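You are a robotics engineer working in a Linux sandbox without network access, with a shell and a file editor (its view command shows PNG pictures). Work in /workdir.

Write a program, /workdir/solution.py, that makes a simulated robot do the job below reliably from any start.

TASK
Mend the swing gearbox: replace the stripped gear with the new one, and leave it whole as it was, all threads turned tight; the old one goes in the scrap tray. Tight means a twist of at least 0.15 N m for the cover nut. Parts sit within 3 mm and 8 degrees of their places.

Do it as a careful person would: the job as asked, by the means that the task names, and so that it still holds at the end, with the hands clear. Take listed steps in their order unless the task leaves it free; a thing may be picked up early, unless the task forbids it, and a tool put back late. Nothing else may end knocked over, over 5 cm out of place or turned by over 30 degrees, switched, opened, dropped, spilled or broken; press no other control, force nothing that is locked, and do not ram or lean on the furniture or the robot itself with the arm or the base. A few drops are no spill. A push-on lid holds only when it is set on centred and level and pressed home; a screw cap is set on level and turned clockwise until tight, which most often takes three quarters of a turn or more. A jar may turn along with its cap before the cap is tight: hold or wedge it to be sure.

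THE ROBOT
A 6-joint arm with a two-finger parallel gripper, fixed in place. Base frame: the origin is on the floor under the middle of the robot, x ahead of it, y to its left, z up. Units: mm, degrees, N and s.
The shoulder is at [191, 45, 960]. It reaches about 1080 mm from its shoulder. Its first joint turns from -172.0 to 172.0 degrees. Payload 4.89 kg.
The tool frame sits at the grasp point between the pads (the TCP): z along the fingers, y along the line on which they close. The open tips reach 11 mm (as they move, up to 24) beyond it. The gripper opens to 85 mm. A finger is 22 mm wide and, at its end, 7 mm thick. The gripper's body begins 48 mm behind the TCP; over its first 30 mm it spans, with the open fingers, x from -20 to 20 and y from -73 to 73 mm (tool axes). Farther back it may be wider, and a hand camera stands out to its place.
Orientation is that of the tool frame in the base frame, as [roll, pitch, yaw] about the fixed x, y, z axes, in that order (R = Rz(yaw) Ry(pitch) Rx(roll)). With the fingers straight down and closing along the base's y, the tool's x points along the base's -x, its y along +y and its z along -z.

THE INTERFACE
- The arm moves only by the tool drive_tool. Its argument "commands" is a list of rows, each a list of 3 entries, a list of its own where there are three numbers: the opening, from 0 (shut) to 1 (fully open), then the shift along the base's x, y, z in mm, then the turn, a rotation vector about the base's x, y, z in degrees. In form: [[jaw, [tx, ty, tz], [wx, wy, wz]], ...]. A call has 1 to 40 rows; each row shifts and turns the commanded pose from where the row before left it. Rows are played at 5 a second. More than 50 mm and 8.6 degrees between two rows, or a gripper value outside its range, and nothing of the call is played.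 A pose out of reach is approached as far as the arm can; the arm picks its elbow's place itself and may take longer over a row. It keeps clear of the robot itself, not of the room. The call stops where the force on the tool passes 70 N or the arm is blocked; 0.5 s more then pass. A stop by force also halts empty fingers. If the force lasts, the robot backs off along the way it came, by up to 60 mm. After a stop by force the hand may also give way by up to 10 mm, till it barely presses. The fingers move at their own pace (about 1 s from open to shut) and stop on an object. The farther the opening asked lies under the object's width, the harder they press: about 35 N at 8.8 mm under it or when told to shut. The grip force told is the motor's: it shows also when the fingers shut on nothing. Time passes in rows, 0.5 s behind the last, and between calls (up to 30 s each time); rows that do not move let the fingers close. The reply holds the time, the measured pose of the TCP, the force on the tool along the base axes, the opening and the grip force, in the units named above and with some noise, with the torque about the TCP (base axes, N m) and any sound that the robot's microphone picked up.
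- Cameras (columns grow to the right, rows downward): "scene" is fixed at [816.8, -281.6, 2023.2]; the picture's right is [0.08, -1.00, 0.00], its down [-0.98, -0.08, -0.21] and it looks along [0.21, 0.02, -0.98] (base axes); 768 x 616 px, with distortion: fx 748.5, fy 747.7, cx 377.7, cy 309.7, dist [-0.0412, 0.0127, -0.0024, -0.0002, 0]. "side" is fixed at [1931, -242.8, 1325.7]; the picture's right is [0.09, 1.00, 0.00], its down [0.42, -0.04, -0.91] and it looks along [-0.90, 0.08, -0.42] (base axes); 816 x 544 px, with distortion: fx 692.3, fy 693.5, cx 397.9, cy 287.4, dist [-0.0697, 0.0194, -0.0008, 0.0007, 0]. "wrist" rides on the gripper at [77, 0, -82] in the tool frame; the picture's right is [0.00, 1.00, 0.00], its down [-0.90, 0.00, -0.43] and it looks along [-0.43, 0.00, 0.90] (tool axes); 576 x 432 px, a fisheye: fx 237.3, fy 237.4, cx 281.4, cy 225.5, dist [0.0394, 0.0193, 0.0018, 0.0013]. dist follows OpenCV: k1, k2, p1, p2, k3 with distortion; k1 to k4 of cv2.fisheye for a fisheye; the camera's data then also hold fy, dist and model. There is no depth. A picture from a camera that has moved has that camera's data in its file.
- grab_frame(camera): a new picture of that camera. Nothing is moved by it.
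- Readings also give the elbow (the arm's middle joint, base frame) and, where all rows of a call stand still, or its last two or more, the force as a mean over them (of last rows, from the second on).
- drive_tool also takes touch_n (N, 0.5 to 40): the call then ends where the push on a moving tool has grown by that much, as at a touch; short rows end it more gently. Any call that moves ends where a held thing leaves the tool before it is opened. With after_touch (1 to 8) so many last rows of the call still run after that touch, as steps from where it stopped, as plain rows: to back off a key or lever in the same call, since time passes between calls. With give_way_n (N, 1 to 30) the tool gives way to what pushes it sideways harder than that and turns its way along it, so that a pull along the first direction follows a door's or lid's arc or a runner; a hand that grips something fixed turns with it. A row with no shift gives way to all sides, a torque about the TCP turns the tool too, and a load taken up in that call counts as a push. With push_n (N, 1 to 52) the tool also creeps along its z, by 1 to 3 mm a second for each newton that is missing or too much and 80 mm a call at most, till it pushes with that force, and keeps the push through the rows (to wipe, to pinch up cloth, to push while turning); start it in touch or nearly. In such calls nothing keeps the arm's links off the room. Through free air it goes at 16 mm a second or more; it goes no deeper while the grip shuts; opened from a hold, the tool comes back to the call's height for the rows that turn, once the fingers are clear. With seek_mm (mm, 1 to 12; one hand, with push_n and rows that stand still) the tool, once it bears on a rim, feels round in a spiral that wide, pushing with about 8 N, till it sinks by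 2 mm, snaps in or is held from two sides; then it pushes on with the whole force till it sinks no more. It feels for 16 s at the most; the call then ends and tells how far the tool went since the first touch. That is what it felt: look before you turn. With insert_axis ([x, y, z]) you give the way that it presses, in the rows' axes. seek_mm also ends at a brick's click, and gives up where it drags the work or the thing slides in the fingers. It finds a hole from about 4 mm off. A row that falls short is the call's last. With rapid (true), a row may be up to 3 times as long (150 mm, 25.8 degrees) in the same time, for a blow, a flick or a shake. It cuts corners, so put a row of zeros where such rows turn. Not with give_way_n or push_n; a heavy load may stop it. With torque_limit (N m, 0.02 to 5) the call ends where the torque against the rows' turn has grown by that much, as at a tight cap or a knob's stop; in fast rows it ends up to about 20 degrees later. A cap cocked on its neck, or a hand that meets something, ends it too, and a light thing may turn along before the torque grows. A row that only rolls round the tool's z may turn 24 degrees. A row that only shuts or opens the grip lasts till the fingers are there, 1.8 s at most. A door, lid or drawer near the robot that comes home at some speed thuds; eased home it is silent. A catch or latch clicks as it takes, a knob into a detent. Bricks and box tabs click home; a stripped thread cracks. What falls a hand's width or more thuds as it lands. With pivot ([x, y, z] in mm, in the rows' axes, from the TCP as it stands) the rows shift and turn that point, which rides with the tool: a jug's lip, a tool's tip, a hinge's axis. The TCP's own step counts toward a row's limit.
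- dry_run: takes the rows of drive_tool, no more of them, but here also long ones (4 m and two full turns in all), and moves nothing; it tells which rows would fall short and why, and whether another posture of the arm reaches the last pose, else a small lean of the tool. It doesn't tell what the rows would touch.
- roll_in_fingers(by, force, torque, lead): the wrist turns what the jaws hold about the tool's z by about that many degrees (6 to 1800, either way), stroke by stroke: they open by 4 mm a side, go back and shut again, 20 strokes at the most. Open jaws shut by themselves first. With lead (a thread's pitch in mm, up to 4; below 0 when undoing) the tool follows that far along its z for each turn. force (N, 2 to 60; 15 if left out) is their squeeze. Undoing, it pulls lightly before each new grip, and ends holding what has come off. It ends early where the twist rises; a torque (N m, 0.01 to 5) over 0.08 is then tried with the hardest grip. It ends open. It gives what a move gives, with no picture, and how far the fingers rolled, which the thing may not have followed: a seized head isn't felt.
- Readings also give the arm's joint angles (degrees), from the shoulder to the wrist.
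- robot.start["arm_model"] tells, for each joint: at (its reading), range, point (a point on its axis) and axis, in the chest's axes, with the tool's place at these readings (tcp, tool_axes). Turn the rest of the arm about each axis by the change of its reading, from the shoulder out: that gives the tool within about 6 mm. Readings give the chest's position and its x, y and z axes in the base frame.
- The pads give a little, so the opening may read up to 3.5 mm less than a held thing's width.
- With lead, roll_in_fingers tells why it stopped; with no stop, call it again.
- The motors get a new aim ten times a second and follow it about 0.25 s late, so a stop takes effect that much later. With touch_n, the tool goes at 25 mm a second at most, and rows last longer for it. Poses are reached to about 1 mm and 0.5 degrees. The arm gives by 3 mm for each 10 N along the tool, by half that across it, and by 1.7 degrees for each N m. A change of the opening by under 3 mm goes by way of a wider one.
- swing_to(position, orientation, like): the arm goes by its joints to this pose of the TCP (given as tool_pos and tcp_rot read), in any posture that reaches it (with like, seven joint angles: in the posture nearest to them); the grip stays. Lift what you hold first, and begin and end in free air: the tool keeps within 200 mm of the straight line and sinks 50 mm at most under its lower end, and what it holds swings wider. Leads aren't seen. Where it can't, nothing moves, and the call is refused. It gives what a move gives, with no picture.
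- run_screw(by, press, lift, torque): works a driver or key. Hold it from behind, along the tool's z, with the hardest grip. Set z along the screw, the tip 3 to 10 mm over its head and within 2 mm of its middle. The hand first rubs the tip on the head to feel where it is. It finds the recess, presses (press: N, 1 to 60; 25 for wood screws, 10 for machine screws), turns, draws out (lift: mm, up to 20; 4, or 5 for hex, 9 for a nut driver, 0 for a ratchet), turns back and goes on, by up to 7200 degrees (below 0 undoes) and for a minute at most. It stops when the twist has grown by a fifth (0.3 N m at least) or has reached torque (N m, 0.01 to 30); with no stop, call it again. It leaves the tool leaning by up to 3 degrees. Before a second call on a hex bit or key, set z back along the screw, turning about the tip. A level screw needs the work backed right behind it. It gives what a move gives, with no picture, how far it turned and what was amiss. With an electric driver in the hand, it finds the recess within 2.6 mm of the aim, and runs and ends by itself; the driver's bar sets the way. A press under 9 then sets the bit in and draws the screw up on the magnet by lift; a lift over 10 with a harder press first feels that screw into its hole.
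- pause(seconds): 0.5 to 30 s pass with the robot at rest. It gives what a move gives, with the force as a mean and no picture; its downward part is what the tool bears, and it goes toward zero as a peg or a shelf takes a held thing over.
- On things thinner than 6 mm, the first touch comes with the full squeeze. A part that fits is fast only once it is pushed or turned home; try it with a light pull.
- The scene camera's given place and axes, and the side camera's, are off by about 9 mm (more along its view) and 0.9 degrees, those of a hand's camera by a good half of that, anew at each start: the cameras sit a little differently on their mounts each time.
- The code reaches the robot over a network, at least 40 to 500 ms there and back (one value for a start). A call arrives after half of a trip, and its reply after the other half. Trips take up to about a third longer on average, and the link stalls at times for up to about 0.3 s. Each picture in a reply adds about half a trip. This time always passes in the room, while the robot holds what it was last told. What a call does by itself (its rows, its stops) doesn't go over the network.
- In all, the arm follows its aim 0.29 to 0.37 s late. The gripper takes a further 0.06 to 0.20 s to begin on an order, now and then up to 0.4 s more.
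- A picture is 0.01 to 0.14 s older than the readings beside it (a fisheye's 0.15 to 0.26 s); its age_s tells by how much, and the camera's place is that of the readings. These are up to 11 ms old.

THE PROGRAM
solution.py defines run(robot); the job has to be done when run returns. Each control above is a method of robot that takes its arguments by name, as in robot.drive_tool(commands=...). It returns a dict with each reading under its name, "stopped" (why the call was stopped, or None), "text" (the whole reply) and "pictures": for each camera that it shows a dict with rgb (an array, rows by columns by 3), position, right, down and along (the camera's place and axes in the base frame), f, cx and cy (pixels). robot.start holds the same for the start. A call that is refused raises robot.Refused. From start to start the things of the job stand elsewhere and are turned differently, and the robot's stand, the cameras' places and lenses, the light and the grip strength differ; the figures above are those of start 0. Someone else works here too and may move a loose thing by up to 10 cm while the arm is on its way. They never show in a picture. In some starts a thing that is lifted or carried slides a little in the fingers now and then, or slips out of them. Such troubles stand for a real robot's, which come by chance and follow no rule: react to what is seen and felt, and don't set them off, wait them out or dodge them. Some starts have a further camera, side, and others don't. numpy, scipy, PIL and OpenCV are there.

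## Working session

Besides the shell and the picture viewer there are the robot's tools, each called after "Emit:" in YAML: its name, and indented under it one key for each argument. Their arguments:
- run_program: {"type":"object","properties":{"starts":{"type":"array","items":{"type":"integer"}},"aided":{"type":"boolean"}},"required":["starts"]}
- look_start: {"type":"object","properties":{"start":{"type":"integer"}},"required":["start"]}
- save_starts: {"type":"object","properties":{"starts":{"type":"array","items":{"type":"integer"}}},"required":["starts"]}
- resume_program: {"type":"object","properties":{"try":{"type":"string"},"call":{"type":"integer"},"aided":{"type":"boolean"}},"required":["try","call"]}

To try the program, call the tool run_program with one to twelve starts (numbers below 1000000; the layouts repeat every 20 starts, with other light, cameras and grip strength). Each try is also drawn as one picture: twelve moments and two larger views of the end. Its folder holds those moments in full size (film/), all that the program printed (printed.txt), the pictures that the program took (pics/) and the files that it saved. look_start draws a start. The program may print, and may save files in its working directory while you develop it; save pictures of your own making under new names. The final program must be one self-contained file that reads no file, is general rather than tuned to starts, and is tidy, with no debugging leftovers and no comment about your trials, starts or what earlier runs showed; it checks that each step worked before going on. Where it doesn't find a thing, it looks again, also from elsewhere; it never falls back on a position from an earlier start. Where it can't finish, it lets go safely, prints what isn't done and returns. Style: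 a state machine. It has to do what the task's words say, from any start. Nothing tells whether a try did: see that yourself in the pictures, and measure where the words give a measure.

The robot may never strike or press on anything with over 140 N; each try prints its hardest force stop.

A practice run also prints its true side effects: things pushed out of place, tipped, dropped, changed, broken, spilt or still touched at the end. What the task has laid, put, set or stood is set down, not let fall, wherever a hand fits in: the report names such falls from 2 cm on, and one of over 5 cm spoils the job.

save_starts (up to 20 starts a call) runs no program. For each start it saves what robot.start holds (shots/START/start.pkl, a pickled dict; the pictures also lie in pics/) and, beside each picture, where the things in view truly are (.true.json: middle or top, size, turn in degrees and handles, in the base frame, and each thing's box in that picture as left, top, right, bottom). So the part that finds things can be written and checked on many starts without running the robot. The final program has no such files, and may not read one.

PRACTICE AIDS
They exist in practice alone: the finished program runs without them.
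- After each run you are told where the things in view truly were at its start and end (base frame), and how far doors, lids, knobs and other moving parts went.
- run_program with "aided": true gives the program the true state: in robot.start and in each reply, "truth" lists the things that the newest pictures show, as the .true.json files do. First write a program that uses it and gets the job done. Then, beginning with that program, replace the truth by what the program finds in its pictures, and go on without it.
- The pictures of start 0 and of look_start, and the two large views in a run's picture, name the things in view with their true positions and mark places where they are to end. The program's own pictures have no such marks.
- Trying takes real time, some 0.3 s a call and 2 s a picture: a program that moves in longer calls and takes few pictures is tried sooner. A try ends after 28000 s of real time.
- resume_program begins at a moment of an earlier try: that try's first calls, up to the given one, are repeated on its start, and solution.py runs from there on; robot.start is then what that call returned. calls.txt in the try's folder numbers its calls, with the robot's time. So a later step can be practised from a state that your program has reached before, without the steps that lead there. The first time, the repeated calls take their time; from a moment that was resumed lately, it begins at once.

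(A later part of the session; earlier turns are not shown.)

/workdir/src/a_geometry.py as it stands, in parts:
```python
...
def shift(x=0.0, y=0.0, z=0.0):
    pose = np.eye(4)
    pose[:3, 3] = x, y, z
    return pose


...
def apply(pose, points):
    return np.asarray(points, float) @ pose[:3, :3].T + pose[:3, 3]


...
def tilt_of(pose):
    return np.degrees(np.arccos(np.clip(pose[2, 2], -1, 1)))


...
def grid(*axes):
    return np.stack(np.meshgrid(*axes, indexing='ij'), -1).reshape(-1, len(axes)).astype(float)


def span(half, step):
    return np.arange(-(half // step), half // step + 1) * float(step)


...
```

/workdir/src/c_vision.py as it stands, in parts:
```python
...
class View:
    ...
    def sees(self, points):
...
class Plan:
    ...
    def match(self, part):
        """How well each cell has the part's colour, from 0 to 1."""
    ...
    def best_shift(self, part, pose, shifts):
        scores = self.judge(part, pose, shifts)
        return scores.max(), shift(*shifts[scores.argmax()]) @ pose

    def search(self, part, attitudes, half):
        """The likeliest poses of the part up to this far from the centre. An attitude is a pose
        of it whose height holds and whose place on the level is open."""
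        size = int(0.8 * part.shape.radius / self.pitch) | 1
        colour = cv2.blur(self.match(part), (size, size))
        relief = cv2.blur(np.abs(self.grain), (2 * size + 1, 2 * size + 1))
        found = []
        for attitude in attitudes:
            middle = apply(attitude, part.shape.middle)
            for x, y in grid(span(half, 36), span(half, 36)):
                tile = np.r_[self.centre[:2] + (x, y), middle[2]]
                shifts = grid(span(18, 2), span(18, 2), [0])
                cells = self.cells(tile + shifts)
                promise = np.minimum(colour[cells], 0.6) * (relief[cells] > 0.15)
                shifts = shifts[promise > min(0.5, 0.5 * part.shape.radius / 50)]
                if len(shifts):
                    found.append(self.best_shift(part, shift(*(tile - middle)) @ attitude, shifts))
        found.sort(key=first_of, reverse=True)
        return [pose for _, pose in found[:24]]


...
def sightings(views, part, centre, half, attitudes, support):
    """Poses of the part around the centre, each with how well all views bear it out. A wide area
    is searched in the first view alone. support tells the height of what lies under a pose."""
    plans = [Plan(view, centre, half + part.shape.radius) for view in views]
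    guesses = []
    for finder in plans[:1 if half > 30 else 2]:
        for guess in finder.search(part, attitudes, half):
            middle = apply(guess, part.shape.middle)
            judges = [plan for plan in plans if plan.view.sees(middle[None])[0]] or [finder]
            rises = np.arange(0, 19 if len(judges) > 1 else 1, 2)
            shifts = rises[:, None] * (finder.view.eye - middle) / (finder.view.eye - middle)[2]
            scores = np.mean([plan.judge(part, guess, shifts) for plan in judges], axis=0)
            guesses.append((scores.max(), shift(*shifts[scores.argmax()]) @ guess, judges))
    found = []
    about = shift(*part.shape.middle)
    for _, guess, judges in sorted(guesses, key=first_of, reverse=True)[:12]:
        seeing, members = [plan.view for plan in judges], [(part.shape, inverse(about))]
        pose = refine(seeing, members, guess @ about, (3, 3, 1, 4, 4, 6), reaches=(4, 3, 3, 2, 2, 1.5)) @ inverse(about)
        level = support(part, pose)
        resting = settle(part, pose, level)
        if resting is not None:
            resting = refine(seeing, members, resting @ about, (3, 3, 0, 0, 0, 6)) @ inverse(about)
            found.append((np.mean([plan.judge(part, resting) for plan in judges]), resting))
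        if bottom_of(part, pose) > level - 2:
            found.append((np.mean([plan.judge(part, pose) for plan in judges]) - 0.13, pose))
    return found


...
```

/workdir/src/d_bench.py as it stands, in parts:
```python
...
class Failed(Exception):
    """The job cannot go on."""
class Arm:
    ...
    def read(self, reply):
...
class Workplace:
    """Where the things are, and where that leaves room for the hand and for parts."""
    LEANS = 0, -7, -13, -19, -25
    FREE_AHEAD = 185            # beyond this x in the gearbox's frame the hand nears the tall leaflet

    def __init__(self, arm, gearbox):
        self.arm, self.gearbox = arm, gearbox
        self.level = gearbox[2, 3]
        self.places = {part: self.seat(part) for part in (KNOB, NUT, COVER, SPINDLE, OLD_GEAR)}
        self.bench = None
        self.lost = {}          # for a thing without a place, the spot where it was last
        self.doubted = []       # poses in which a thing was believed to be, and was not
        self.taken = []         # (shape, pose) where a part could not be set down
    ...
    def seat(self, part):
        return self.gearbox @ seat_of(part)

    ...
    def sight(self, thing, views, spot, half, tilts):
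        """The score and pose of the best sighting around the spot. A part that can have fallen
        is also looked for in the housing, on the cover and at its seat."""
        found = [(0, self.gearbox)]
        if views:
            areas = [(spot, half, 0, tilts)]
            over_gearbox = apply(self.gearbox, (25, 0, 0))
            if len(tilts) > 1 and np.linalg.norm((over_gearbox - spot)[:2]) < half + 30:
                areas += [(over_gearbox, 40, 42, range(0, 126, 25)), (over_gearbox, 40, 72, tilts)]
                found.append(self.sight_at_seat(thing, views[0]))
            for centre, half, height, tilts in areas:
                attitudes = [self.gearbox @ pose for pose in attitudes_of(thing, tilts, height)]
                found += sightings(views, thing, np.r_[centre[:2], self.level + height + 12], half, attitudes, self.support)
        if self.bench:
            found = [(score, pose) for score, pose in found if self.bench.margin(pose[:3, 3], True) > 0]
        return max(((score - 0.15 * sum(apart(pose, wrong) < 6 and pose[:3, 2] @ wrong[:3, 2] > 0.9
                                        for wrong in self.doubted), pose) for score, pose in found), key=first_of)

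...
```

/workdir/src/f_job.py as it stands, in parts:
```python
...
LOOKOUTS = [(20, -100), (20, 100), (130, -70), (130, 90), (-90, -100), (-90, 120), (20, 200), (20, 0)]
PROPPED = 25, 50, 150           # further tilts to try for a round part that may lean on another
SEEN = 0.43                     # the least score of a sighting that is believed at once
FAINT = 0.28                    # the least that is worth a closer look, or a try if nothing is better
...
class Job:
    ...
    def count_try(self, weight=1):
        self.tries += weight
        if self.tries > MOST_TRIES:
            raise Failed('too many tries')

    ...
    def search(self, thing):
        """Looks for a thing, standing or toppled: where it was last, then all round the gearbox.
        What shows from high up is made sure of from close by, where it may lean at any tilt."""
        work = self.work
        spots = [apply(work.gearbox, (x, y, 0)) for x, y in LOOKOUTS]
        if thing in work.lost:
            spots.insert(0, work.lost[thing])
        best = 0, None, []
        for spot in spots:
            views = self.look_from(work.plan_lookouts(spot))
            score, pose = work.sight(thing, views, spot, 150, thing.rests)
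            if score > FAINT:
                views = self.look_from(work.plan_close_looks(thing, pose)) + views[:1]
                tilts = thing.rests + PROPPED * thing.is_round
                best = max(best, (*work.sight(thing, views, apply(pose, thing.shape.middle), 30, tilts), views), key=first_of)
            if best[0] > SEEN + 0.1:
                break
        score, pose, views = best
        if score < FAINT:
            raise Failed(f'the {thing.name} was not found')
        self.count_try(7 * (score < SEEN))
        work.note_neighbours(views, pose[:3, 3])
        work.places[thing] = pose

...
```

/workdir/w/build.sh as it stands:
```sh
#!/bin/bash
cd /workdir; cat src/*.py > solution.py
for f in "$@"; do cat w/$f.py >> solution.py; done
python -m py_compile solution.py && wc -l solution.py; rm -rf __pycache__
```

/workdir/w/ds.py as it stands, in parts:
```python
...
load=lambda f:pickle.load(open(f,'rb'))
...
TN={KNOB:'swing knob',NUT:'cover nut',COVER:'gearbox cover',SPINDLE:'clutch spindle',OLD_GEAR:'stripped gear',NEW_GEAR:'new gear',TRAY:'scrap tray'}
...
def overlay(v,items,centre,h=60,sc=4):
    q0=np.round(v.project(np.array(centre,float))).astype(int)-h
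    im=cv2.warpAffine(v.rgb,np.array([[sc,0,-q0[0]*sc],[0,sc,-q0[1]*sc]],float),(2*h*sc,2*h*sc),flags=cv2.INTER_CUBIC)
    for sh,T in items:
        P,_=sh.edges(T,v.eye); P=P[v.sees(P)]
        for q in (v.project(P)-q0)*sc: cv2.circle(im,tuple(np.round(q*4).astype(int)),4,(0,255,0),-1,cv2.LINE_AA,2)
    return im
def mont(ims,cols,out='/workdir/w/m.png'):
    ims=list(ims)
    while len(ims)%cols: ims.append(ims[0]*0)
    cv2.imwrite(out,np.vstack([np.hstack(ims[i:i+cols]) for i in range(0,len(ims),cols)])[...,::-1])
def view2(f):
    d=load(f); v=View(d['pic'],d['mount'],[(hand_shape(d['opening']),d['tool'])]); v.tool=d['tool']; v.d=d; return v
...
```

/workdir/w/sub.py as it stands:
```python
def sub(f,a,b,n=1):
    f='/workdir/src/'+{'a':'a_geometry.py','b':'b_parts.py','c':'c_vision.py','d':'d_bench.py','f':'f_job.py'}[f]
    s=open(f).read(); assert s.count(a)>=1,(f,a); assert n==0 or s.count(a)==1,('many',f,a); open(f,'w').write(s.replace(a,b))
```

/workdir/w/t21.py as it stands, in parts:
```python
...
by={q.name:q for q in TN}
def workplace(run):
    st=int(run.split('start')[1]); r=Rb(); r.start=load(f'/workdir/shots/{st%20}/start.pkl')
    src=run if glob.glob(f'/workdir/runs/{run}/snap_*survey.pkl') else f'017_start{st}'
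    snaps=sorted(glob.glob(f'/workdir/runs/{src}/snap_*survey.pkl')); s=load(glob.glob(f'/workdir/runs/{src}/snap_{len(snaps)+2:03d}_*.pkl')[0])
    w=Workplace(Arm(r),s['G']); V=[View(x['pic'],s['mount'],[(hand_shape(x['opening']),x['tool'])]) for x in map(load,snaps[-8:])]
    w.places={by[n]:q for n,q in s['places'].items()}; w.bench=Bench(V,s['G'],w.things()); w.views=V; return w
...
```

Emit:
run_program:
  starts: [311,319,320,322,325,326]
  aided: true

```text
start 311: the program ran to its end; ended at 873 s after 318 calls; force stops 0; side effects: none; picture: runs/055_start311/film.png
truly, at the start (base frame, mm): new gear middle [589.0, 510.0, 774.0], turned 92.0 degrees; clutch spindle middle [635.0, 358.0, 829.0], turned 90.0 degrees; gearbox cover middle [635.0, 385.0, 828.0], turned 90.0 degrees; cover nut middle [635.0, 428.0, 837.0], turned 90.0 degrees; swing knob middle [635.0, 358.0, 855.0], turned 90.0 degrees; scrap top [711.0, 490.0, 764.0], turned -56.0 degrees; insulating tape middle [420.0, 280.0, 769.0], turned -90.0 degrees
truly, at the end (base frame, mm): new gear middle [635.0, 387.0, 818.0], turned 92.0 degrees; clutch spindle middle [635.0, 359.0, 829.0], turned 90.0 degrees; gearbox cover middle [635.0, 386.0, 828.0], turned 90.0 degrees; cover nut middle [635.0, 428.0, 837.0], turned 158.0 degrees; swing knob middle [635.0, 359.0, 855.0], turned 89.0 degrees; stripped gear middle [711.0, 491.0, 778.0], turned 107.0 degrees; scrap top [711.0, 490.0, 764.0], turned -56.0 degrees; wire brush middle [515.0, 480.0, 780.0], turned -93.0 degrees; scrap tray middle [711.0, 490.0, 771.0], turned -56.0 degrees; insulating tape middle [420.0, 280.0, 769.0], turned -90.0 degrees; paint brush middle [450.0, 520.0, 768.0], turned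 -82.0 degrees; woven basket middle [302.0, 425.0, 809.0], turned -90.0 degrees
truly, parts that move: tare key slides from 0 (shut) to 2 (open) mm: -0 at the start, -0 to -0 on the way, -0 at the end
The cover nut slipped.
The stripped gear slipped.
The gearbox is mended.
time 873.0 cpu 48 pics 87 calls 318

start 319: the program ran to its end; ended at 1264 s after 517 calls; force stops 0; side effects: none; picture: runs/055_start319/film.png
truly, at the start (base frame, mm): new gear middle [809.0, -106.0, 774.0], turned 32.0 degrees; gearbox cover middle [722.0, -35.0, 828.0], turned 45.0 degrees; cover nut middle [752.0, -5.0, 837.0], turned 45.0 degrees; swing knob middle [703.0, -54.0, 855.0], turned 45.0 degrees; scrap top [806.0, 45.0, 764.0], turned -48.0 degrees; insulating tape middle [495.0, 43.0, 769.0], turned -135.0 degrees
truly, at the end (base frame, mm): new gear middle [810.0, -106.0, 774.0], turned 33.0 degrees; clutch spindle middle [577.0, 3.0, 770.0], turned 106.0 degrees; gearbox cover middle [729.0, -221.0, 768.0], turned 48.0 degrees; cover nut middle [889.0, -15.0, 773.0], turned 90.0 degrees; swing knob middle [850.0, -55.0, 771.0], turned 45.0 degrees; stripped gear middle [722.0, -34.0, 818.0], turned 45.0 degrees; scrap top [806.0, 45.0, 764.0], turned -48.0 degrees; insulating tape middle [495.0, 43.0, 769.0], turned -135.0 degrees; wire brush middle [705.0, 118.0, 780.0], turned -138.0 degrees; paint brush middle [686.0, 191.0, 768.0], turned -127.0 degrees; woven basket middle [514.0, 228.0, 809.0], turned -135.0 degrees; scrap tray middle [806.0, 45.0, 771.0], turned -48.0 degrees; cream fan top cover middle [297.0, 252.0, 817.0], turned -65.0 degrees; cream fan stator middle [297.0, 252.0, 837.0], turned -65.0 degrees; steel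 mesh middle [622.0, 368.0, 762.0], turned -135.0 degrees; cream fan bottom cover middle [297.0, 252.0, 778.0], turned -65.0 degrees
truly, parts that move: tare key slides from 0 (shut) to 2 (open) mm: -0 at the start, -0 to -0 on the way, -0 at the end; turn counter turns from 0 (shut) to 360 (open) degrees: 0 at the start, 0 to 0 on the way, 0 at the end
The cover nut slipped.
The clutch spindle slipped.
Stopping: too many tries.
time 1263.8 cpu 207 pics 169 calls 517

start 320: the program ran to its end; ended at 754 s after 289 calls; force stops 0; side effects: none; picture: runs/055_start320/film.png
truly, at the start (base frame, mm): new gear middle [804.0, -397.0, 774.0], turned -167.0 degrees; clutch spindle middle [809.0, -231.0, 829.0], turned 45.0 degrees; gearbox cover middle [828.0, -212.0, 828.0], turned 45.0 degrees; cover nut middle [858.0, -182.0, 837.0], turned 45.0 degrees; swing knob middle [809.0, -231.0, 855.0], turned 45.0 degrees; scrap top [932.0, -127.0, 764.0], turned 118.0 degrees; woven basket middle [620.0, 52.0, 809.0], turned -135.0 degrees; cream fan top cover middle [403.0, 75.0, 817.0], turned -65.0 degrees; cream fan stator middle [403.0, 75.0, 837.0], turned -65.0 degrees; cream fan bottom cover middle [403.0, 75.0, 778.0], turned -65.0 degrees; insulating tape middle [601.0, -134.0, 769.0], turned -135.0 degrees; wire brush middle [810.0, -60.0, 780.0], turned -138.0 degrees; paint brush middle [792.0, 14.0, 768.0], turned -127.0 degrees; steel bush middle [506.0, 258.0, 770.0], turned -135.0 degrees
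truly, at the end (base frame, mm): new gear middle [828.0, -211.0, 818.0], turned -166.0 degrees; clutch spindle middle [908.0, -151.0, 789.0], turned 42.0 degrees; gearbox cover middle [882.0, -316.0, 768.0], turned 45.0 degrees; cover nut middle [627.0, -210.0, 773.0], turned -105.0 degrees; swing knob middle [939.0, -237.0, 771.0], turned 30.0 degrees; stripped gear middle [935.0, -125.0, 778.0], turned 45.0 degrees; scrap top [932.0, -127.0, 764.0], turned 118.0 degrees; wire brush middle [810.0, -60.0, 780.0], turned -138.0 degrees; scrap tray middle [932.0, -127.0, 771.0], turned 118.0 degrees; insulating tape middle [601.0, -134.0, 769.0], turned -135.0 degrees; paint brush middle [792.0, 14.0, 768.0], turned -127.0 degrees; woven basket middle [620.0, 52.0, 809.0], turned -135.0 degrees
truly, parts that move: tare key slides from 0 (shut) to 2 (open) mm: -0 at the start, -0 to -0 on the way, -0 at the end
The cover nut slipped.
The clutch spindle slipped.
Stopping: the clutch spindle was not found.
time 754.2 cpu 97 pics 89 calls 289

start 322: the program ran to its end; ended at 1117 s after 430 calls; force stops 0; side effects: none; picture: runs/055_start322/film.png
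truly, at the start (base frame, mm): new gear middle [688.0, 372.0, 774.0], turned 66.0 degrees; gearbox cover middle [585.0, 385.0, 828.0], turned 90.0 degrees; cover nut middle [585.0, 428.0, 837.0], turned 90.0 degrees; swing knob middle [585.0, 358.0, 855.0], turned 90.0 degrees; scrap top [570.0, 519.0, 764.0], turned -99.0 degrees; wire brush middle [465.0, 480.0, 780.0], turned -93.0 degrees; paint brush middle [400.0, 520.0, 768.0], turned -82.0 degrees; woven basket middle [252.0, 425.0, 809.0], turned -90.0 degrees; insulating tape middle [370.0, 280.0, 769.0], turned -90.0 degrees; scrap tray middle [570.0, 519.0, 771.0], turned -99.0 degrees
truly, at the end (base frame, mm): new gear middle [585.0, 387.0, 818.0], turned 66.0 degrees; gearbox cover middle [585.0, 385.0, 828.0], turned 90.0 degrees; cover nut middle [585.0, 428.0, 837.0], turned 105.0 degrees; swing knob middle [585.0, 359.0, 855.0], turned 90.0 degrees; stripped gear middle [570.0, 519.0, 778.0], turned 155.0 degrees; scrap top [570.0, 519.0, 764.0], turned -99.0 degrees; wire brush middle [465.0, 480.0, 780.0], turned -93.0 degrees; scrap tray middle [570.0, 519.0, 771.0], turned -99.0 degrees; insulating tape middle [370.0, 280.0, 769.0], turned -90.0 degrees; paint brush middle [400.0, 520.0, 768.0], turned -82.0 degrees; woven basket middle [252.0, 425.0, 809.0], turned -90.0 degrees
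truly, parts that move: tare key slides from 0 (shut) to 2 (open) mm: -0 at the start, -0 to -0 on the way, -0 at the end; top drawer slides from 0 (shut) to 340 (open) mm: 12 at the start, 12 to 12 on the way, 12 at the end
The cover nut slipped.
The stripped gear is not seen where it was.
The stripped gear slipped.
The gearbox is mended.
time 1117.1 cpu 104 pics 129 calls 430

start 325: the program ran to its end; ended at 1582 s after 522 calls; force stops 0; side effects: none; picture: runs/055_start325/film.png
truly, at the start (base frame, mm): new gear middle [775.0, -346.0, 774.0], turned 84.0 degrees; clutch spindle middle [738.0, -231.0, 829.0], turned 45.0 degrees; gearbox cover middle [757.0, -212.0, 828.0], turned 45.0 degrees; cover nut middle [787.0, -182.0, 837.0], turned 45.0 degrees; swing knob middle [738.0, -231.0, 855.0], turned 45.0 degrees; scrap top [882.0, -122.0, 764.0], turned 48.0 degrees; insulating tape middle [530.0, -134.0, 769.0], turned -135.0 degrees
truly, at the end (base frame, mm): new gear middle [758.0, -211.0, 818.0], turned 110.0 degrees; clutch spindle middle [738.0, -231.0, 829.0], turned -84.0 degrees; gearbox cover middle [756.0, -212.0, 828.0], turned 45.0 degrees; cover nut middle [787.0, -182.0, 837.0], turned -68.0 degrees; swing knob middle [738.0, -231.0, 855.0], turned 44.0 degrees; stripped gear middle [883.0, -121.0, 778.0], turned 52.0 degrees; scrap top [882.0, -122.0, 764.0], turned 48.0 degrees; wire brush middle [739.0, -60.0, 780.0], turned -138.0 degrees; scrap tray middle [882.0, -122.0, 771.0], turned 48.0 degrees; insulating tape middle [530.0, -134.0, 769.0], turned -135.0 degrees; paint brush middle [721.0, 14.0, 768.0], turned -127.0 degrees; woven basket middle [549.0, 52.0, 809.0], turned -135.0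 degrees
truly, parts that move: tare key slides from 0 (shut) to 2 (open) mm: -0 at the start, -0 to -0 on the way, -0 at the end
The cover nut slipped.
The cover nut slipped.
The cover nut slipped.
The clutch spindle slipped.
The gearbox is mended.
time 1581.7 cpu 149 pics 152 calls 522

start 326: the program ran to its end; ended at 882 s after 318 calls; force stops 0; side effects: none; picture: runs/055_start326/film.png
truly, at the start (base frame, mm): new gear middle [824.0, -220.0, 774.0], turned 21.0 degrees; gearbox cover middle [792.0, -106.0, 828.0], turned 45.0 degrees; cover nut middle [822.0, -76.0, 837.0], turned 45.0 degrees; swing knob middle [773.0, -125.0, 855.0], turned 45.0 degrees; scrap top [917.0, -16.0, 764.0], turned 48.0 degrees; woven basket middle [585.0, 158.0, 809.0], turned -135.0 degrees; cream fan top cover middle [368.0, 181.0, 817.0], turned -65.0 degrees; cream fan stator middle [368.0, 181.0, 837.0], turned -65.0 degrees; cream fan bottom cover middle [368.0, 181.0, 778.0], turned -65.0 degrees; steel bush middle [471.0, 364.0, 770.0], turned -135.0 degrees; winding wire spool middle [597.0, 406.0, 787.0], turned -135.0 degrees; steel mesh middle [693.0, 297.0, 762.0], turned -135.0 degrees; bunch of burnt copper wire middle [746.0, 469.0, 879.0], turned 135.0 degrees; bunch of burnt copper wire middle [773.0, 442.0, 879.0], turned -135.0 degrees; insulating tape middle [566.0, -28.0, 769.0], turned -135.0 degrees; paint brush middle [757.0, 120.0, 768.0], turned -127.0 degrees
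truly, at the end (base frame, mm): new gear middle [793.0, -105.0, 818.0], turned -24.0 degrees; gearbox cover middle [792.0, -106.0, 828.0], turned 45.0 degrees; cover nut middle [822.0, -76.0, 837.0], turned -60.0 degrees; swing knob middle [773.0, -125.0, 855.0], turned 46.0 degrees; stripped gear middle [918.0, -16.0, 778.0], turned 77.0 degrees; scrap top [917.0, -16.0, 764.0], turned 48.0 degrees; wire brush middle [774.0, 46.0, 780.0], turned -138.0 degrees; scrap tray middle [917.0, -16.0, 771.0], turned 48.0 degrees; insulating tape middle [566.0, -28.0, 769.0], turned -135.0 degrees; paint brush middle [757.0, 120.0, 768.0], turned -127.0 degrees; woven basket middle [585.0, 158.0, 809.0], turned -135.0 degrees
truly, parts that move: tare key slides from 0 (shut) to 2 (open) mm: -0 at the start, -0 to -0 on the way, -0 at the end; top drawer slides from 0 (shut) to 340 (open) mm: 12 at the start, 12 to 12 on the way, 12 at the end
The cover nut slipped.
The stripped gear slipped.
The gearbox is mended.
time 882.3 cpu 52 pics 82 calls 318
```

```bash
cd /workdir; for r in 319 320; do echo "#### $r"; grep -n "DROP" runs/055_start$r/log.txt; sed -n '/spindle slipped/,$p' runs/055_start$r/log.txt | grep "sight clutch\|again clutch\|!!\|rescue\|== drag\|== appr\|== set_down\|stopped in" | sed -E 's/ +/ /g; s/np.float64//g; s/clutch spindle/sp/; s/stopped in row.*/STOP/' | awk '!($1=="sight" && $3<0.25)' | grep -v "Not done" | cut -c1-110 | uniq | head -42; done; grep -B2 "spindle slipped" runs/055_start319/log.txt runs/055_start320/log.txt | cut -c1-160
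```

```text
#### 319
104:!! DROP cover nut at new gear
346:!! DROP clutch spindle at cover
!! The sp slipped.
== approach sp try 1 cpu 78
 sight sp 0.32 [-97.8 -80.9 17.2] tilt 105.0 err [ 0.8 1.3 -3.8] truetilt 87
 sight sp 0.33 [-97.9 -82.8 17.2] tilt 105.0 err [ 1.3 -0.6 -3.8] truetilt 87
 sight sp 0.28 [57.6 74.2 53. ] tilt 74.6 err [131.2 124.2 45.2] truetilt 87
 sight sp 0.43 [-72.9 205.1 17.2] tilt 105.0 err [ 11.5 284.3 -3.8] truetilt 87 (old)
 sight sp 0.29 [ 79.8 106.5 17.2] tilt 105.0 err [199.6 170.8 -3.8] truetilt 87
 sight sp 0.32 [ 0.2 11.2 61.3] tilt 105.0 err [85.2 47.9 40.3] truetilt 87
 sight sp 0.40 [-97.3 -80.6 17.2] tilt 105.0 err [ 0.8 1.7 -3.8] truetilt 87
 sight sp 0.31 [-98.2 -83.1 17.2] tilt 105.0 err [ 1. -0.9 -3.8] truetilt 87
 sight sp 0.43 [-216.9 220.2 0. ] tilt 0.0 err [-120.5 278.4 10.6] truetilt 87 (old)
 sight sp 0.27 [-72.9 214.9 0. ] tilt 0.0 err [ 23.5 273.1 10.6] truetilt 87 (old)
 sight sp 0.28 [-88. -67.3 17.2] tilt 105.0 err [-13.2 -20.2 -3.8] truetilt 87
 rescue None
== drag sp try 9 cpu 120
 320 drive 14 {'touch_n': 3} t 839.9 p [-95.8 -69. 51.7] h 90/0 F [0.5, -0.5, 0.8] op 0.0 j7 18.0 ['STOP
== approach sp try 9 cpu 120
 sight sp 0.34 [-90.9 -82.8 17.2] tilt 105.0 err [ 0.9 -4. -3.8] truetilt 86
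 sight sp 0.37 [-90.9 -79.1 17.2] tilt 105.0 err [ 1.1 -0.4 -3.8] truetilt 86
 sight sp 0.29 [58.6 72.9 53.3] tilt 74.8 err [125.8 119.5 45.4] truetilt 86
 sight sp 0.45 [-72.5 205.3 17.2] tilt 105.0 err [ 5.4 280.9 -3.8] truetilt 86 (old)
 sight sp 0.25 [ 87.9 106.6 17.2] tilt 105.0 err [201.2 168.1 -3.8] truetilt 86
 sight sp 0.30 [-0.1 11.2 61.4] tilt 105.0 err [79.3 44. 40.4] truetilt 86
 sight sp 0.28 [-90.9 -72.2 0. ] tilt 0.0 err [ -0.9 -17.6 10.6] truetilt 86
 sight sp 0.25 [-91.1 -78.6 17.2] tilt 105.0 err [ 1.5 0.1 -3.8] truetilt 86
 sight sp 0.42 [-215.7 219.8 0. ] tilt 0.0 err [-125.6 274.4 10.6] truetilt 86 (old)
 sight sp 0.34 [-73. 215.2 0. ] tilt 0.0 err [ 17.1 269.8 10.6] truetilt 86 (old)
 sight sp 0.26 [-80.3 223.8 2.3] tilt 22.6 err [ 7.6 269. 11. ] truetilt 86 (old)
 sight sp 0.29 [-89.9 -54.4 17.2] tilt 105.0 err [ 3.5 -23.8 -3.8] truetilt 86
 rescue (array([-89.9, -67.1, 28.9]), 'lean 0', 'in part', array([-14.4, 0.1, 8.6]), 27.6, ((4.305888978706207
 again sp 0.45 [-90.4 -78.6 17.2] tilt 105.0 err [ 0.7 0.2 -3.8] truetilt 86
== set_down sp try 18 cpu 166
 414 drive 23 {'touch_n': 3} t 1048.7 p [-68.3 136.6 29.5] h 180/0 F [0.2, -0.1, -0.6] op 26.4 j7 -60.8 ['STOP
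 sight sp 0.68 [-77.1 136.4 17.2] tilt 105.0 err [-1.1 0.1 0.2] truetilt 104
 sight sp 0.74 [-77.2 136.2 17.2] tilt 105.0 err [-1.2 0. 0.2] truetilt 104
== approach sp try 18 cpu 173
 rescue (array([-55.1, 137.1, 28.9]), 'lean 34', 'in part', array([-17. , 0.1, 18.3]), 27.6, ((65.0), 0))
 again sp 0.76 [-75.6 136. 17.2] tilt 105.0 err [ 0.4 -0.1 0.2] truetilt 104
== set_down sp try 20 cpu 177
 441 drive 22 {'touch_n': 3} t 1104.8 p [-144.2 134.1 21.9] h 30/65 F [0.2, 0.5, 0.7] op 26.2 j7 29.4 ['STOP
 sight sp 0.65 [-114.6 151.3 17.2] tilt 105.0 err [-0.5 -0.8 0.2] truetilt 105
 sight sp 0.63 [-114.5 152. 17.2] tilt 105.0 err [-0.3 -0.4 0.2] truetilt 105
#### 320
103:!! DROP cover nut at new gear
356:!! DROP clutch spindle at stripped gear
!! The sp slipped.
== approach sp try 1 cpu 44
 sight sp 0.26 [51. 75.9 52.8] tilt 74.4 err [-98.2 81.1 30.1] truetilt 42
 sight sp 0.38 [-69.6 206.6 17.2] tilt 105.0 err [-209.5 240.9 -18.7] truetilt 42
 sight sp 0.30 [-32.7 18.5 54.8] tilt 73.0 err [-155.6 8.8 32.6] truetilt 42
 sight sp 0.36 [131.1 -12. 21.2] tilt 105.0 err [ 16.2 -19.1 -14.8] truetilt 42
 sight sp 0.27 [-29.6 -10.5 45.2] tilt 25.9 err [-167.2 4. 38.3] truetilt 42
 sight sp 0.37 [-79.2 212.3 0. ] tilt 0.0 err [-205.9 226.3 -4.4] truetilt 42
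 sight sp 0.26 [-60.7 214.8 17.2] tilt 105.0 err [-211.6 229.8 -18.7] truetilt 42
 sight sp 0.28 [-9.1 6.2 44.2] tilt 0.0 err [-135.8 20.2 39.9] truetilt 42
 sight sp 0.26 [-36.9 7.1 55.7] tilt 152.0 err [-152.5 24.8 4. ] truetilt 42
!! Stopping: the sp was not found.
!! time 754.2 cpu 97 pics 89 calls 289
runs/055_start319/log.txt-    239 drive 1  t 668.1 p [-97.  -81.5  77.3] h -180/0 F [-0.2, -0.4, -0.3] op 27.4 j7 -72.8 
runs/055_start319/log.txt-    240 drive 6  t 670.0 p [-97.9 -81.5 127.3] h -180/0 F [-0.6, 0.2, -0.6] op 27.4 j7 -72.9 
runs/055_start319/log.txt:!! The clutch spindle slipped.
--
runs/055_start320/log.txt-    222 drive 1  t 590.6 p [140.1 -11.9  87.7] h -180/0 F [0.6, -0.5, -0.2] op 28.3 j7 -63.5 
runs/055_start320/log.txt-    223 drive 6  t 592.5 p [139.5 -11.1 138.8] h -180/0 F [0.7, -0.1, 1.3] op 28.3 j7 -63.6 
runs/055_start320/log.txt:!! The clutch spindle slipped.
```

```bash
cd /workdir/w; cat > t33.py <<'E'
from ds import *
ims=[]
for r in (319,320):
    fs=sorted(glob.glob(f'/workdir/runs/055_start{r}/snap_*.pkl')); c=np.array(load(fs[-1])['truth']['clutch spindle']['centre'],float)
    V=[view2(f) for f in fs[-30:]]
    V=[v for v in V if np.linalg.norm(np.array(v.d['truth']['clutch spindle']['centre'])-c)<4 and v.sees(c[None])[0]]
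    V.sort(key=lambda v:np.linalg.norm(v.eye-c))
    for v in (V*5)[:5]: ims.append(overlay(v,[],c,h=64,sc=2))
mont(ims,5)
E
python t33.py
```

```text
(no output)
```

View /workdir/w/m.png

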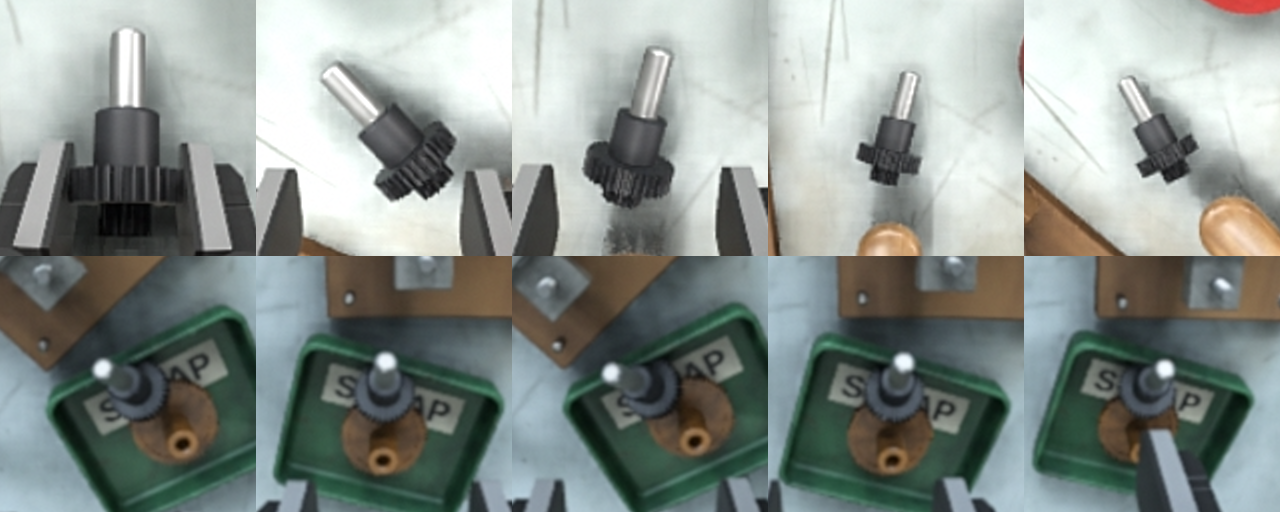

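```bash
cd /workdir/w; nproc; cat > t34.py <<'E'
from t21 import *
import re, multiprocessing as mp
cv2.setNumThreads(1)
def more(part): return part.rests+tuple(t for t in range(20,180,20) if part.is_round and min(abs(t-r) for r in part.rests)>10)
def job(run):
    w=workplace(run); L=open(f'/workdir/runs/{run}/log.txt').read().split('\n'); out=[]; sn=[]; fresh=0; far=None; cnt={}
    for l in L:
        if 'SNAP' in l: sn.append(int(l.split()[-1])); fresh+=1
        m=re.match(r'\s+sight (.*?) (-?[0-9.]+) \[',l)
        if m and fresh>=2 and len(sn)>11:
            fresh=0; V=[view2(glob.glob(f'/workdir/runs/{run}/snap_{n:03d}_*')[0]) for n in sn[-2:]]
            part=by[m[1]]; t=V[1].d['truth'].get(TN[part]); isfar=abs(V[0].tool[2,3]-w.level-145)<3 and abs(V[1].tool[2,3]-w.level-145)<3
            if isfar: far=V
            if t is None or not part.is_round or t['tilt']<5: continue
            c=np.array(t['centre'],float); spot=V[0].tool[:3,3]
            if np.abs((c-spot)[:2]).max()>(130 if isfar else 25): continue
            key=(part,isfar,tuple((c//8))); cnt[key]=cnt.get(key,0)+1
            if cnt[key]>2: continue
            w.places={by[k]:q for k,q in V[1].d['places'].items()}; w.places.pop(part,None)
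            r=[]
            for tl in part.rests,more(part):
                s,p=w.sight(part,V if isfar else V+far[:1],spot,150 if isfar else 30,tl)
                r+=[s,np.linalg.norm((apply(p,part.shape.middle)-c)[:2]),tilt_of(p)-t['tilt']]
            out.append((run,part.name,isfar,t['tilt'],*r))
    return out
if __name__=='__main__':
    runs=[d[14:] for d in sorted(glob.glob('/workdir/runs/05[45]_*')+glob.glob('/workdir/runs/043_*'))]
    R=sum(mp.Pool().map(job,runs,1),[]); pickle.dump(R,open('t34.pkl','wb'))
    ok=lambda s,d,t,far: s>.28 and d<16 and (far or abs(t)<10)
    for far in True,False:
        Q=[r for r in R if r[2]==far]; print('far' if far else 'near',len(Q),sum(ok(*r[4:7],far) for r in Q),sum(ok(*r[7:10],far) for r in Q))
        for r in Q:
            if not(ok(*r[4:7],far) and ok(*r[7:10],far)) or abs(r[4]-r[7])>.1: print(' ',r[0][9:],r[1][:9],r[3],np.round(r[4:],2))
E
OMP_NUM_THREADS=1 OPENBLAS_NUM_THREADS=1 timeout 560 python t34.py
```

```text
2
```

```bash
cd /workdir/w; pkill -f t34.py; sed -i 's/if cnt\[key\]>2: continue/if cnt[key]>1: continue/; s/^    return out$/    print(run,len(out),file=sys.stderr,flush=True); return out/' t34.py; (OMP_NUM_THREADS=1 OPENBLAS_NUM_THREADS=1 timeout 1200 python t34.py > t34.out 2> t34.err); tail -3 t34.err; cat t34.out
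```

```text
Still running in the background as job /tmp/bash_jobs.1000/683ebb7cfe1d (pid 5866).
```

```bash
cd /workdir/w; cat t34.err | tail -30; ps aux --sort=-%cpu | head -5 | cut -c1-150
```

```text
043_start60 0
043_start61 4
043_start63 10
043_start68 6
043_start73 0
043_start67 16
043_start78 3
054_start303 8
043_start77 4
054_start312 4
054_start311 4
054_start314 8
054_start316 6
054_start317 6
054_start315 15
054_start318 7
055_start311 3
055_start320 5
055_start322 6
055_start319 16
055_start326 4
055_start325 16
USER       PID %CPU %MEM    VSZ   RSS TTY      STAT START   TIME COMMAND
root         1  0.5  0.3  65188 13136 ?        S<Ll 12:37   1:11 /process_api --firecracker-init --addr 0.0.0.0:2024 --max-ws-buffer-size 32768 --bloc
root       439  0.4  0.0      0     0 ?        I    12:37   0:55 [kdamond.0]
root      5273  0.0  0.0      0     0 ?        I    15:14   0:00 [kworker/1:1-virtio_vsock]
```

```bash
cd /workdir/w; sed -E 's/ +/ /g' t34.out
```

```text
far 79 70 62
 63 cover nut 90 [ 0.54 0.32 -0. 0.34 0.59 -49.68]
 67 clutch sp 105 [ 0.59 0.71 -0. 0.34 7.1 -68.19]
 67 clutch sp 105 [ 0.41 0.73 -0. 0.31 201.64 0. ]
 68 clutch sp 105 [ 0.74 0.35 -0. 0.43 70.26 -105. ]
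 77 new gear 122 [ 0.58 98.09 -0. 0. 229.7 -122. ]
 311 stripped 46 [ 0.63 4.37 134. 0.77 1.38 -2.69]
 312 stripped 54 [ 0.65 165.77 68. 0.65 0.51 -0.06]
 314 stripped 27 [ 0.62 2.53 -22.67 0.75 0.07 -2.49]
 315 clutch sp 105 [ 0.5 0.42 -0. 0.31 114.23 -39.45]
 315 clutch sp 104 [ 0.44 87.53 -104. 0.44 87.53 -104. ]
 315 clutch sp 104 [ 0.52 1.02 1. 0.27 116.94 -104. ]
 315 clutch sp 104 [ 0.48 1.27 1. 0.29 163.18 34.05]
 315 clutch sp 87 [ 0.27 98.84 -87. 0.17 92.3 39.19]
 315 clutch sp 45 [ 0.43 8.75 -45. 0.61 0.47 -1.29]
 318 clutch sp 44 [ 0.22 225.81 -44. 0.41 3.29 -5.05]
 319 clutch sp 87 [ 0.31 2.79 9.88 0.25 139.97 -26.59]
 319 clutch sp 86 [ 0.24 0.52 13.91 0.26 152.2 -25.6 ]
 319 clutch sp 104 [ 0.57 0.39 1. 0.46 78.31 52.12]
 319 clutch sp 104 [ 0.54 0.5 1. 0.44 90.35 54.69]
 320 clutch sp 42 [ 0.32 23.62 63. 0.47 0.57 -1.72]
 322 stripped 65 [ 0.32 82.76 57. 0.4 110.38 34.34]
 325 cover nut 90 [ 0.67 1.04 -0. 0.37 218.03 41.83]
 325 clutch sp 86 [ 0.34 3.81 19. 0.38 118.63 54.9 ]
 325 clutch sp 105 [ 0.58 0.48 -0. 0.28 95.25 32.98]
 326 stripped 51 [ 0.53 21.21 129. 0.53 21.21 129. ]
near 72 58 64
 67 knob 82 [ 0.57 1.22 44. 0.53 3.6 -82. ]
 67 knob 82 [ 0.59 0.57 44. 0.56 1.12 44. ]
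 67 knob 82 [ 0.53 0.28 -0. 0.53 3.24 44. ]
 67 clutch sp 105 [ 0.54 0.97 -0. 0.4 2.29 0. ]
 303 knob 82 [ 0.59 3.48 -82. 0.59 3.48 -82. ]
 303 knob 82 [ 0.59 0.42 44. 0.59 0.42 44. ]
 312 stripped 54 [ 0.44 18.77 68. 0.6 0.15 -0.32]
 314 stripped 27 [ 0.58 1.33 -27. 0.68 0.46 -2.81]
 315 clutch sp 87 [ 0.25 4.13 18. 0.2 5.05 -44.76]
 316 stripped 47 [ 0.59 6.78 133. 0.71 0.6 -1.02]
 317 stripped 48 [ 0.61 7.36 132. 0.74 0.25 -0.36]
 319 clutch sp 87 [ 0.34 1.52 18. 0.4 0.91 -0.6 ]
 319 clutch sp 86 [ 0.39 1.27 19. 0.39 1.2 19. ]
 322 stripped 65 [ 0.47 7.67 115. 0.59 0.47 -0.74]
 325 clutch sp 86 [ 0.35 1.02 19. 0.34 0.96 19. ]
 326 stripped 51 [ 0.34 20.12 73.62 0.46 1.17 3.88]
```

```bash
cd /workdir/w; cp -r ../src src_before_tiles; python - <<'E'
from sub import sub
sub('f','''        What shows from high up is made sure of from close by, where it may lean at any tilt."""''','''        What shows from high up is made sure of from close by."""''')
sub('f','''                tilts = thing.rests + PROPPED * thing.is_round
                best = max(best, (*work.sight(thing, views, apply(pose, thing.shape.middle), 30, tilts), views), key=first_of)
''','''                score, pose = work.sight(thing, views, apply(pose, thing.shape.middle), 30, thing.rests)
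                best = max(best, (score, pose, views), key=first_of)
''')
sub('f','''PROPPED = 25, 50, 150           # further tilts to try for a round part that may lean on another
''','')
sub('d','''        is also looked for in the housing, on the cover and at its seat."""
        found = [(0, self.gearbox)]
        if views:
            areas = [(spot, half, 0, tilts)]
''','''        is also looked for leaning on something, in the housing, on the cover and at its seat."""
        found = [(0, self.gearbox)]
        if views:
            areas = [(spot, half, 0, tilts)]
            if len(tilts) > 1 and thing.is_round:
                areas.append((spot, half, 0, [tilt for tilt in self.PROPPED if np.abs(np.subtract(tilts, tilt)).min() > 9]))
''')
sub('d','''    LEANS = 0, -7, -13, -19, -25
''','''    LEANS = 0, -7, -13, -19, -25
    PROPPED = 25, 45, 62, 85, 105, 150      # tilts to try for a part that leans on another
''')
sub('c','''        found = []
        for attitude in attitudes:
            middle = apply(attitude, part.shape.middle)
            for x, y in grid(span(half, 36), span(half, 36)):
                tile = np.r_[self.centre[:2] + (x, y), middle[2]]
                shifts = grid(span(18, 2), span(18, 2), [0])
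                cells = self.cells(tile + shifts)
                promise = np.minimum(colour[cells], 0.6) * (relief[cells] > 0.15)
                shifts = shifts[promise > min(0.5, 0.5 * part.shape.radius / 50)]
                if len(shifts):
                    found.append(self.best_shift(part, shift(*(tile - middle)) @ attitude, shifts))
        found.sort(key=first_of, reverse=True)
        return [pose for _, pose in found[:24]]
''','''        tiles, shifts = grid(span(half, 36), span(half, 36)), grid(span(18, 2), span(18, 2), [0])
        found = []
        for x, y in tiles:
            here = []
            for attitude in attitudes:
                middle = apply(attitude, part.shape.middle)
                tile = np.r_[self.centre[:2] + (x, y), middle[2]]
                cells = self.cells(tile + shifts)
                likely = (colour[cells] > min(0.5, part.shape.radius / 100)) & (relief[cells] > 0.15)
                if likely.any():
                    here.append(self.best_shift(part, shift(*(tile - middle)) @ attitude, shifts[likely]))
            found += sorted(here, key=first_of, reverse=True)[:2 if half > 30 else 12]
        return [pose for _, pose in sorted(found, key=first_of, reverse=True)[:24]]
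''')
sub('c',"sorted(guesses, key=first_of, reverse=True)[:12]","sorted(guesses, key=first_of, reverse=True)[:16]")
s=open('t34.py').read()
s=s.replace("for tl in part.rests,more(part):","for tl in part.rests,:").replace("pickle.dump(R,open('t34.pkl','wb'))","R=[o[:7]+n[4:] for o,n in zip(load('t34.pkl'),R)]")
open('t35.py','w').write(s)
E
(OMP_NUM_THREADS=1 OPENBLAS_NUM_THREADS=1 timeout 1500 python t35.py > t35.out 2> t35.err); tail -1 t35.err; sed -E 's/ +/ /g' t35.out
```

```text
055_start325 16
far 79 70 70
 63 cover nut 90 [ 0.54 0.32 -0. 0.34 3.4 -90. ]
 77 new gear 122 [ 0.58 98.09 -0. 0.58 98.09 -0. ]
 312 stripped 54 [ 0.65 165.77 68. 0.65 0.5 -0. ]
 314 stripped 27 [ 0.62 2.53 -22.67 0.75 0.21 -1.94]
 315 clutch sp 104 [ 0.44 87.53 -104. 0.44 87.53 -104. ]
 315 clutch sp 87 [ 0.27 98.84 -87. 0.27 98.84 -87. ]
 315 clutch sp 45 [ 0.43 8.75 -45. 0.61 0.43 -0.68]
 318 clutch sp 44 [ 0.22 225.81 -44. 0.42 0.64 2.22]
 319 clutch sp 86 [ 0.24 0.52 13.91 0.25 151.16 -24.4 ]
 320 clutch sp 42 [ 0.32 23.62 63. 0.46 1.17 0.49]
 322 stripped 65 [ 0.32 82.76 57. 0.32 75.63 60.86]
 325 cover nut 90 [ 0.47 0.94 0. 0.38 161.26 0. ]
 325 cover nut 90 [ 0.67 1.04 -0. 0.43 223.82 -0. ]
 325 clutch sp 86 [ 0.34 3.81 19. 0.39 115.71 62.37]
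 326 stripped 51 [ 0.53 21.21 129. 0.53 21.21 129. ]
near 72 58 64
 67 knob 82 [ 0.57 1.22 44. 0.57 1.22 44. ]
 67 knob 82 [ 0.59 0.57 44. 0.59 0.57 44. ]
 303 knob 82 [ 0.59 3.48 -82. 0.59 3.48 -82. ]
 303 knob 82 [ 0.59 0.42 44. 0.59 0.42 44. ]
 312 stripped 54 [ 0.44 18.77 68. 0.6 0.12 -0.1 ]
 314 stripped 27 [ 0.58 1.33 -27. 0.73 0.26 -1.55]
 315 clutch sp 87 [ 0.25 4.13 18. 0.26 6.96 -43.08]
 316 stripped 47 [ 0.59 6.78 133. 0.72 0.6 -0.8 ]
 317 stripped 48 [ 0.61 7.36 132. 0.72 0.23 -0.82]
 319 clutch sp 87 [ 0.34 1.52 18. 0.34 1.52 18. ]
 319 clutch sp 86 [ 0.39 1.27 19. 0.39 1.27 19. ]
 322 stripped 65 [ 0.47 7.67 115. 0.6 0.49 -0.63]
 325 clutch sp 86 [ 0.35 1.02 19. 0.35 1.02 19. ]
 326 stripped 51 [ 0.34 20.12 73.62 0.63 0.71 -1. ]
```

```bash
cd /workdir/w; python - <<'E'
from sub import sub
sub('c',"[:2 if half > 30 else 12]","[:7 if half > 30 else 24]")
E
(OMP_NUM_THREADS=1 OPENBLAS_NUM_THREADS=1 timeout 570 python t35.py > t35.out 2> t35.err); tail -1 t35.err; sed -E 's/ +/ /g' t35.out
```

```text
055_start325 16
far 79 70 72
 77 new gear 122 [ 0.58 98.09 -0. 0.58 98.09 -0. ]
 312 stripped 54 [ 0.65 165.77 68. 0.65 0.5 -0. ]
 314 stripped 27 [ 0.62 2.53 -22.67 0.75 0.21 -1.94]
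 315 clutch sp 104 [ 0.44 87.53 -104. 0.44 87.53 -104. ]
 315 clutch sp 87 [ 0.27 98.84 -87. 0.27 98.84 -87. ]
 315 clutch sp 45 [ 0.43 8.75 -45. 0.61 0.43 -0.68]
 318 clutch sp 44 [ 0.22 225.81 -44. 0.47 0.57 -1.48]
 319 clutch sp 86 [ 0.24 0.52 13.91 0.25 151.16 -24.4 ]
 320 clutch sp 42 [ 0.32 23.62 63. 0.46 1.17 0.49]
 322 stripped 65 [ 0.32 82.76 57. 0.32 75.63 60.86]
 325 clutch sp 86 [ 0.34 3.81 19. 0.39 115.71 62.37]
 326 stripped 51 [ 0.53 21.21 129. 0.53 21.21 129. ]
near 72 58 64
 67 knob 82 [ 0.57 1.22 44. 0.57 1.22 44. ]
 67 knob 82 [ 0.59 0.57 44. 0.59 0.57 44. ]
 303 knob 82 [ 0.59 3.48 -82. 0.59 3.48 -82. ]
 303 knob 82 [ 0.59 0.42 44. 0.59 0.42 44. ]
 312 stripped 54 [ 0.44 18.77 68. 0.6 0.12 -0.1 ]
 314 stripped 27 [ 0.58 1.33 -27. 0.73 0.26 -1.55]
 315 clutch sp 87 [ 0.25 4.13 18. 0.26 6.96 -43.08]
 316 stripped 47 [ 0.59 6.78 133. 0.72 0.6 -0.8 ]
 317 stripped 48 [ 0.61 7.36 132. 0.73 0.25 -0.07]
 319 clutch sp 87 [ 0.34 1.52 18. 0.34 1.52 18. ]
 319 clutch sp 86 [ 0.39 1.27 19. 0.39 1.27 19. ]
 322 stripped 65 [ 0.47 7.67 115. 0.6 0.49 -0.63]
 325 clutch sp 86 [ 0.35 1.02 19. 0.35 1.02 19. ]
 326 stripped 51 [ 0.34 20.12 73.62 0.63 0.71 -1. ]
```

```bash
cd /workdir/w; python - <<'E'
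from sub import sub
sub('f','''        if score < FAINT:
            raise Failed(f'the {thing.name} was not found')
        self.count_try(7 * (score < SEEN))
''','''        self.guesses += score < SEEN
        if score < FAINT or self.guesses > MOST_GUESSES:
            raise Failed(f'the {thing.name} was not found')
''')
sub('f','''MOST_TRIES = 24
''','''MOST_TRIES, MOST_GUESSES = 24, 3
''')
sub('f','''        self.grip = None
        self.hold = None ''','''        self.guesses = 0            # faint sightings acted on in the present step
        self.grip = None
        self.hold = None ''')
sub('f','''        self.work.barred.clear()
        self.tries = 0
''','''        self.work.barred.clear()
        self.tries = self.guesses = 0
''')
E
cd ..; w/build.sh harness drops2
```

```text
1650 solution.py
```

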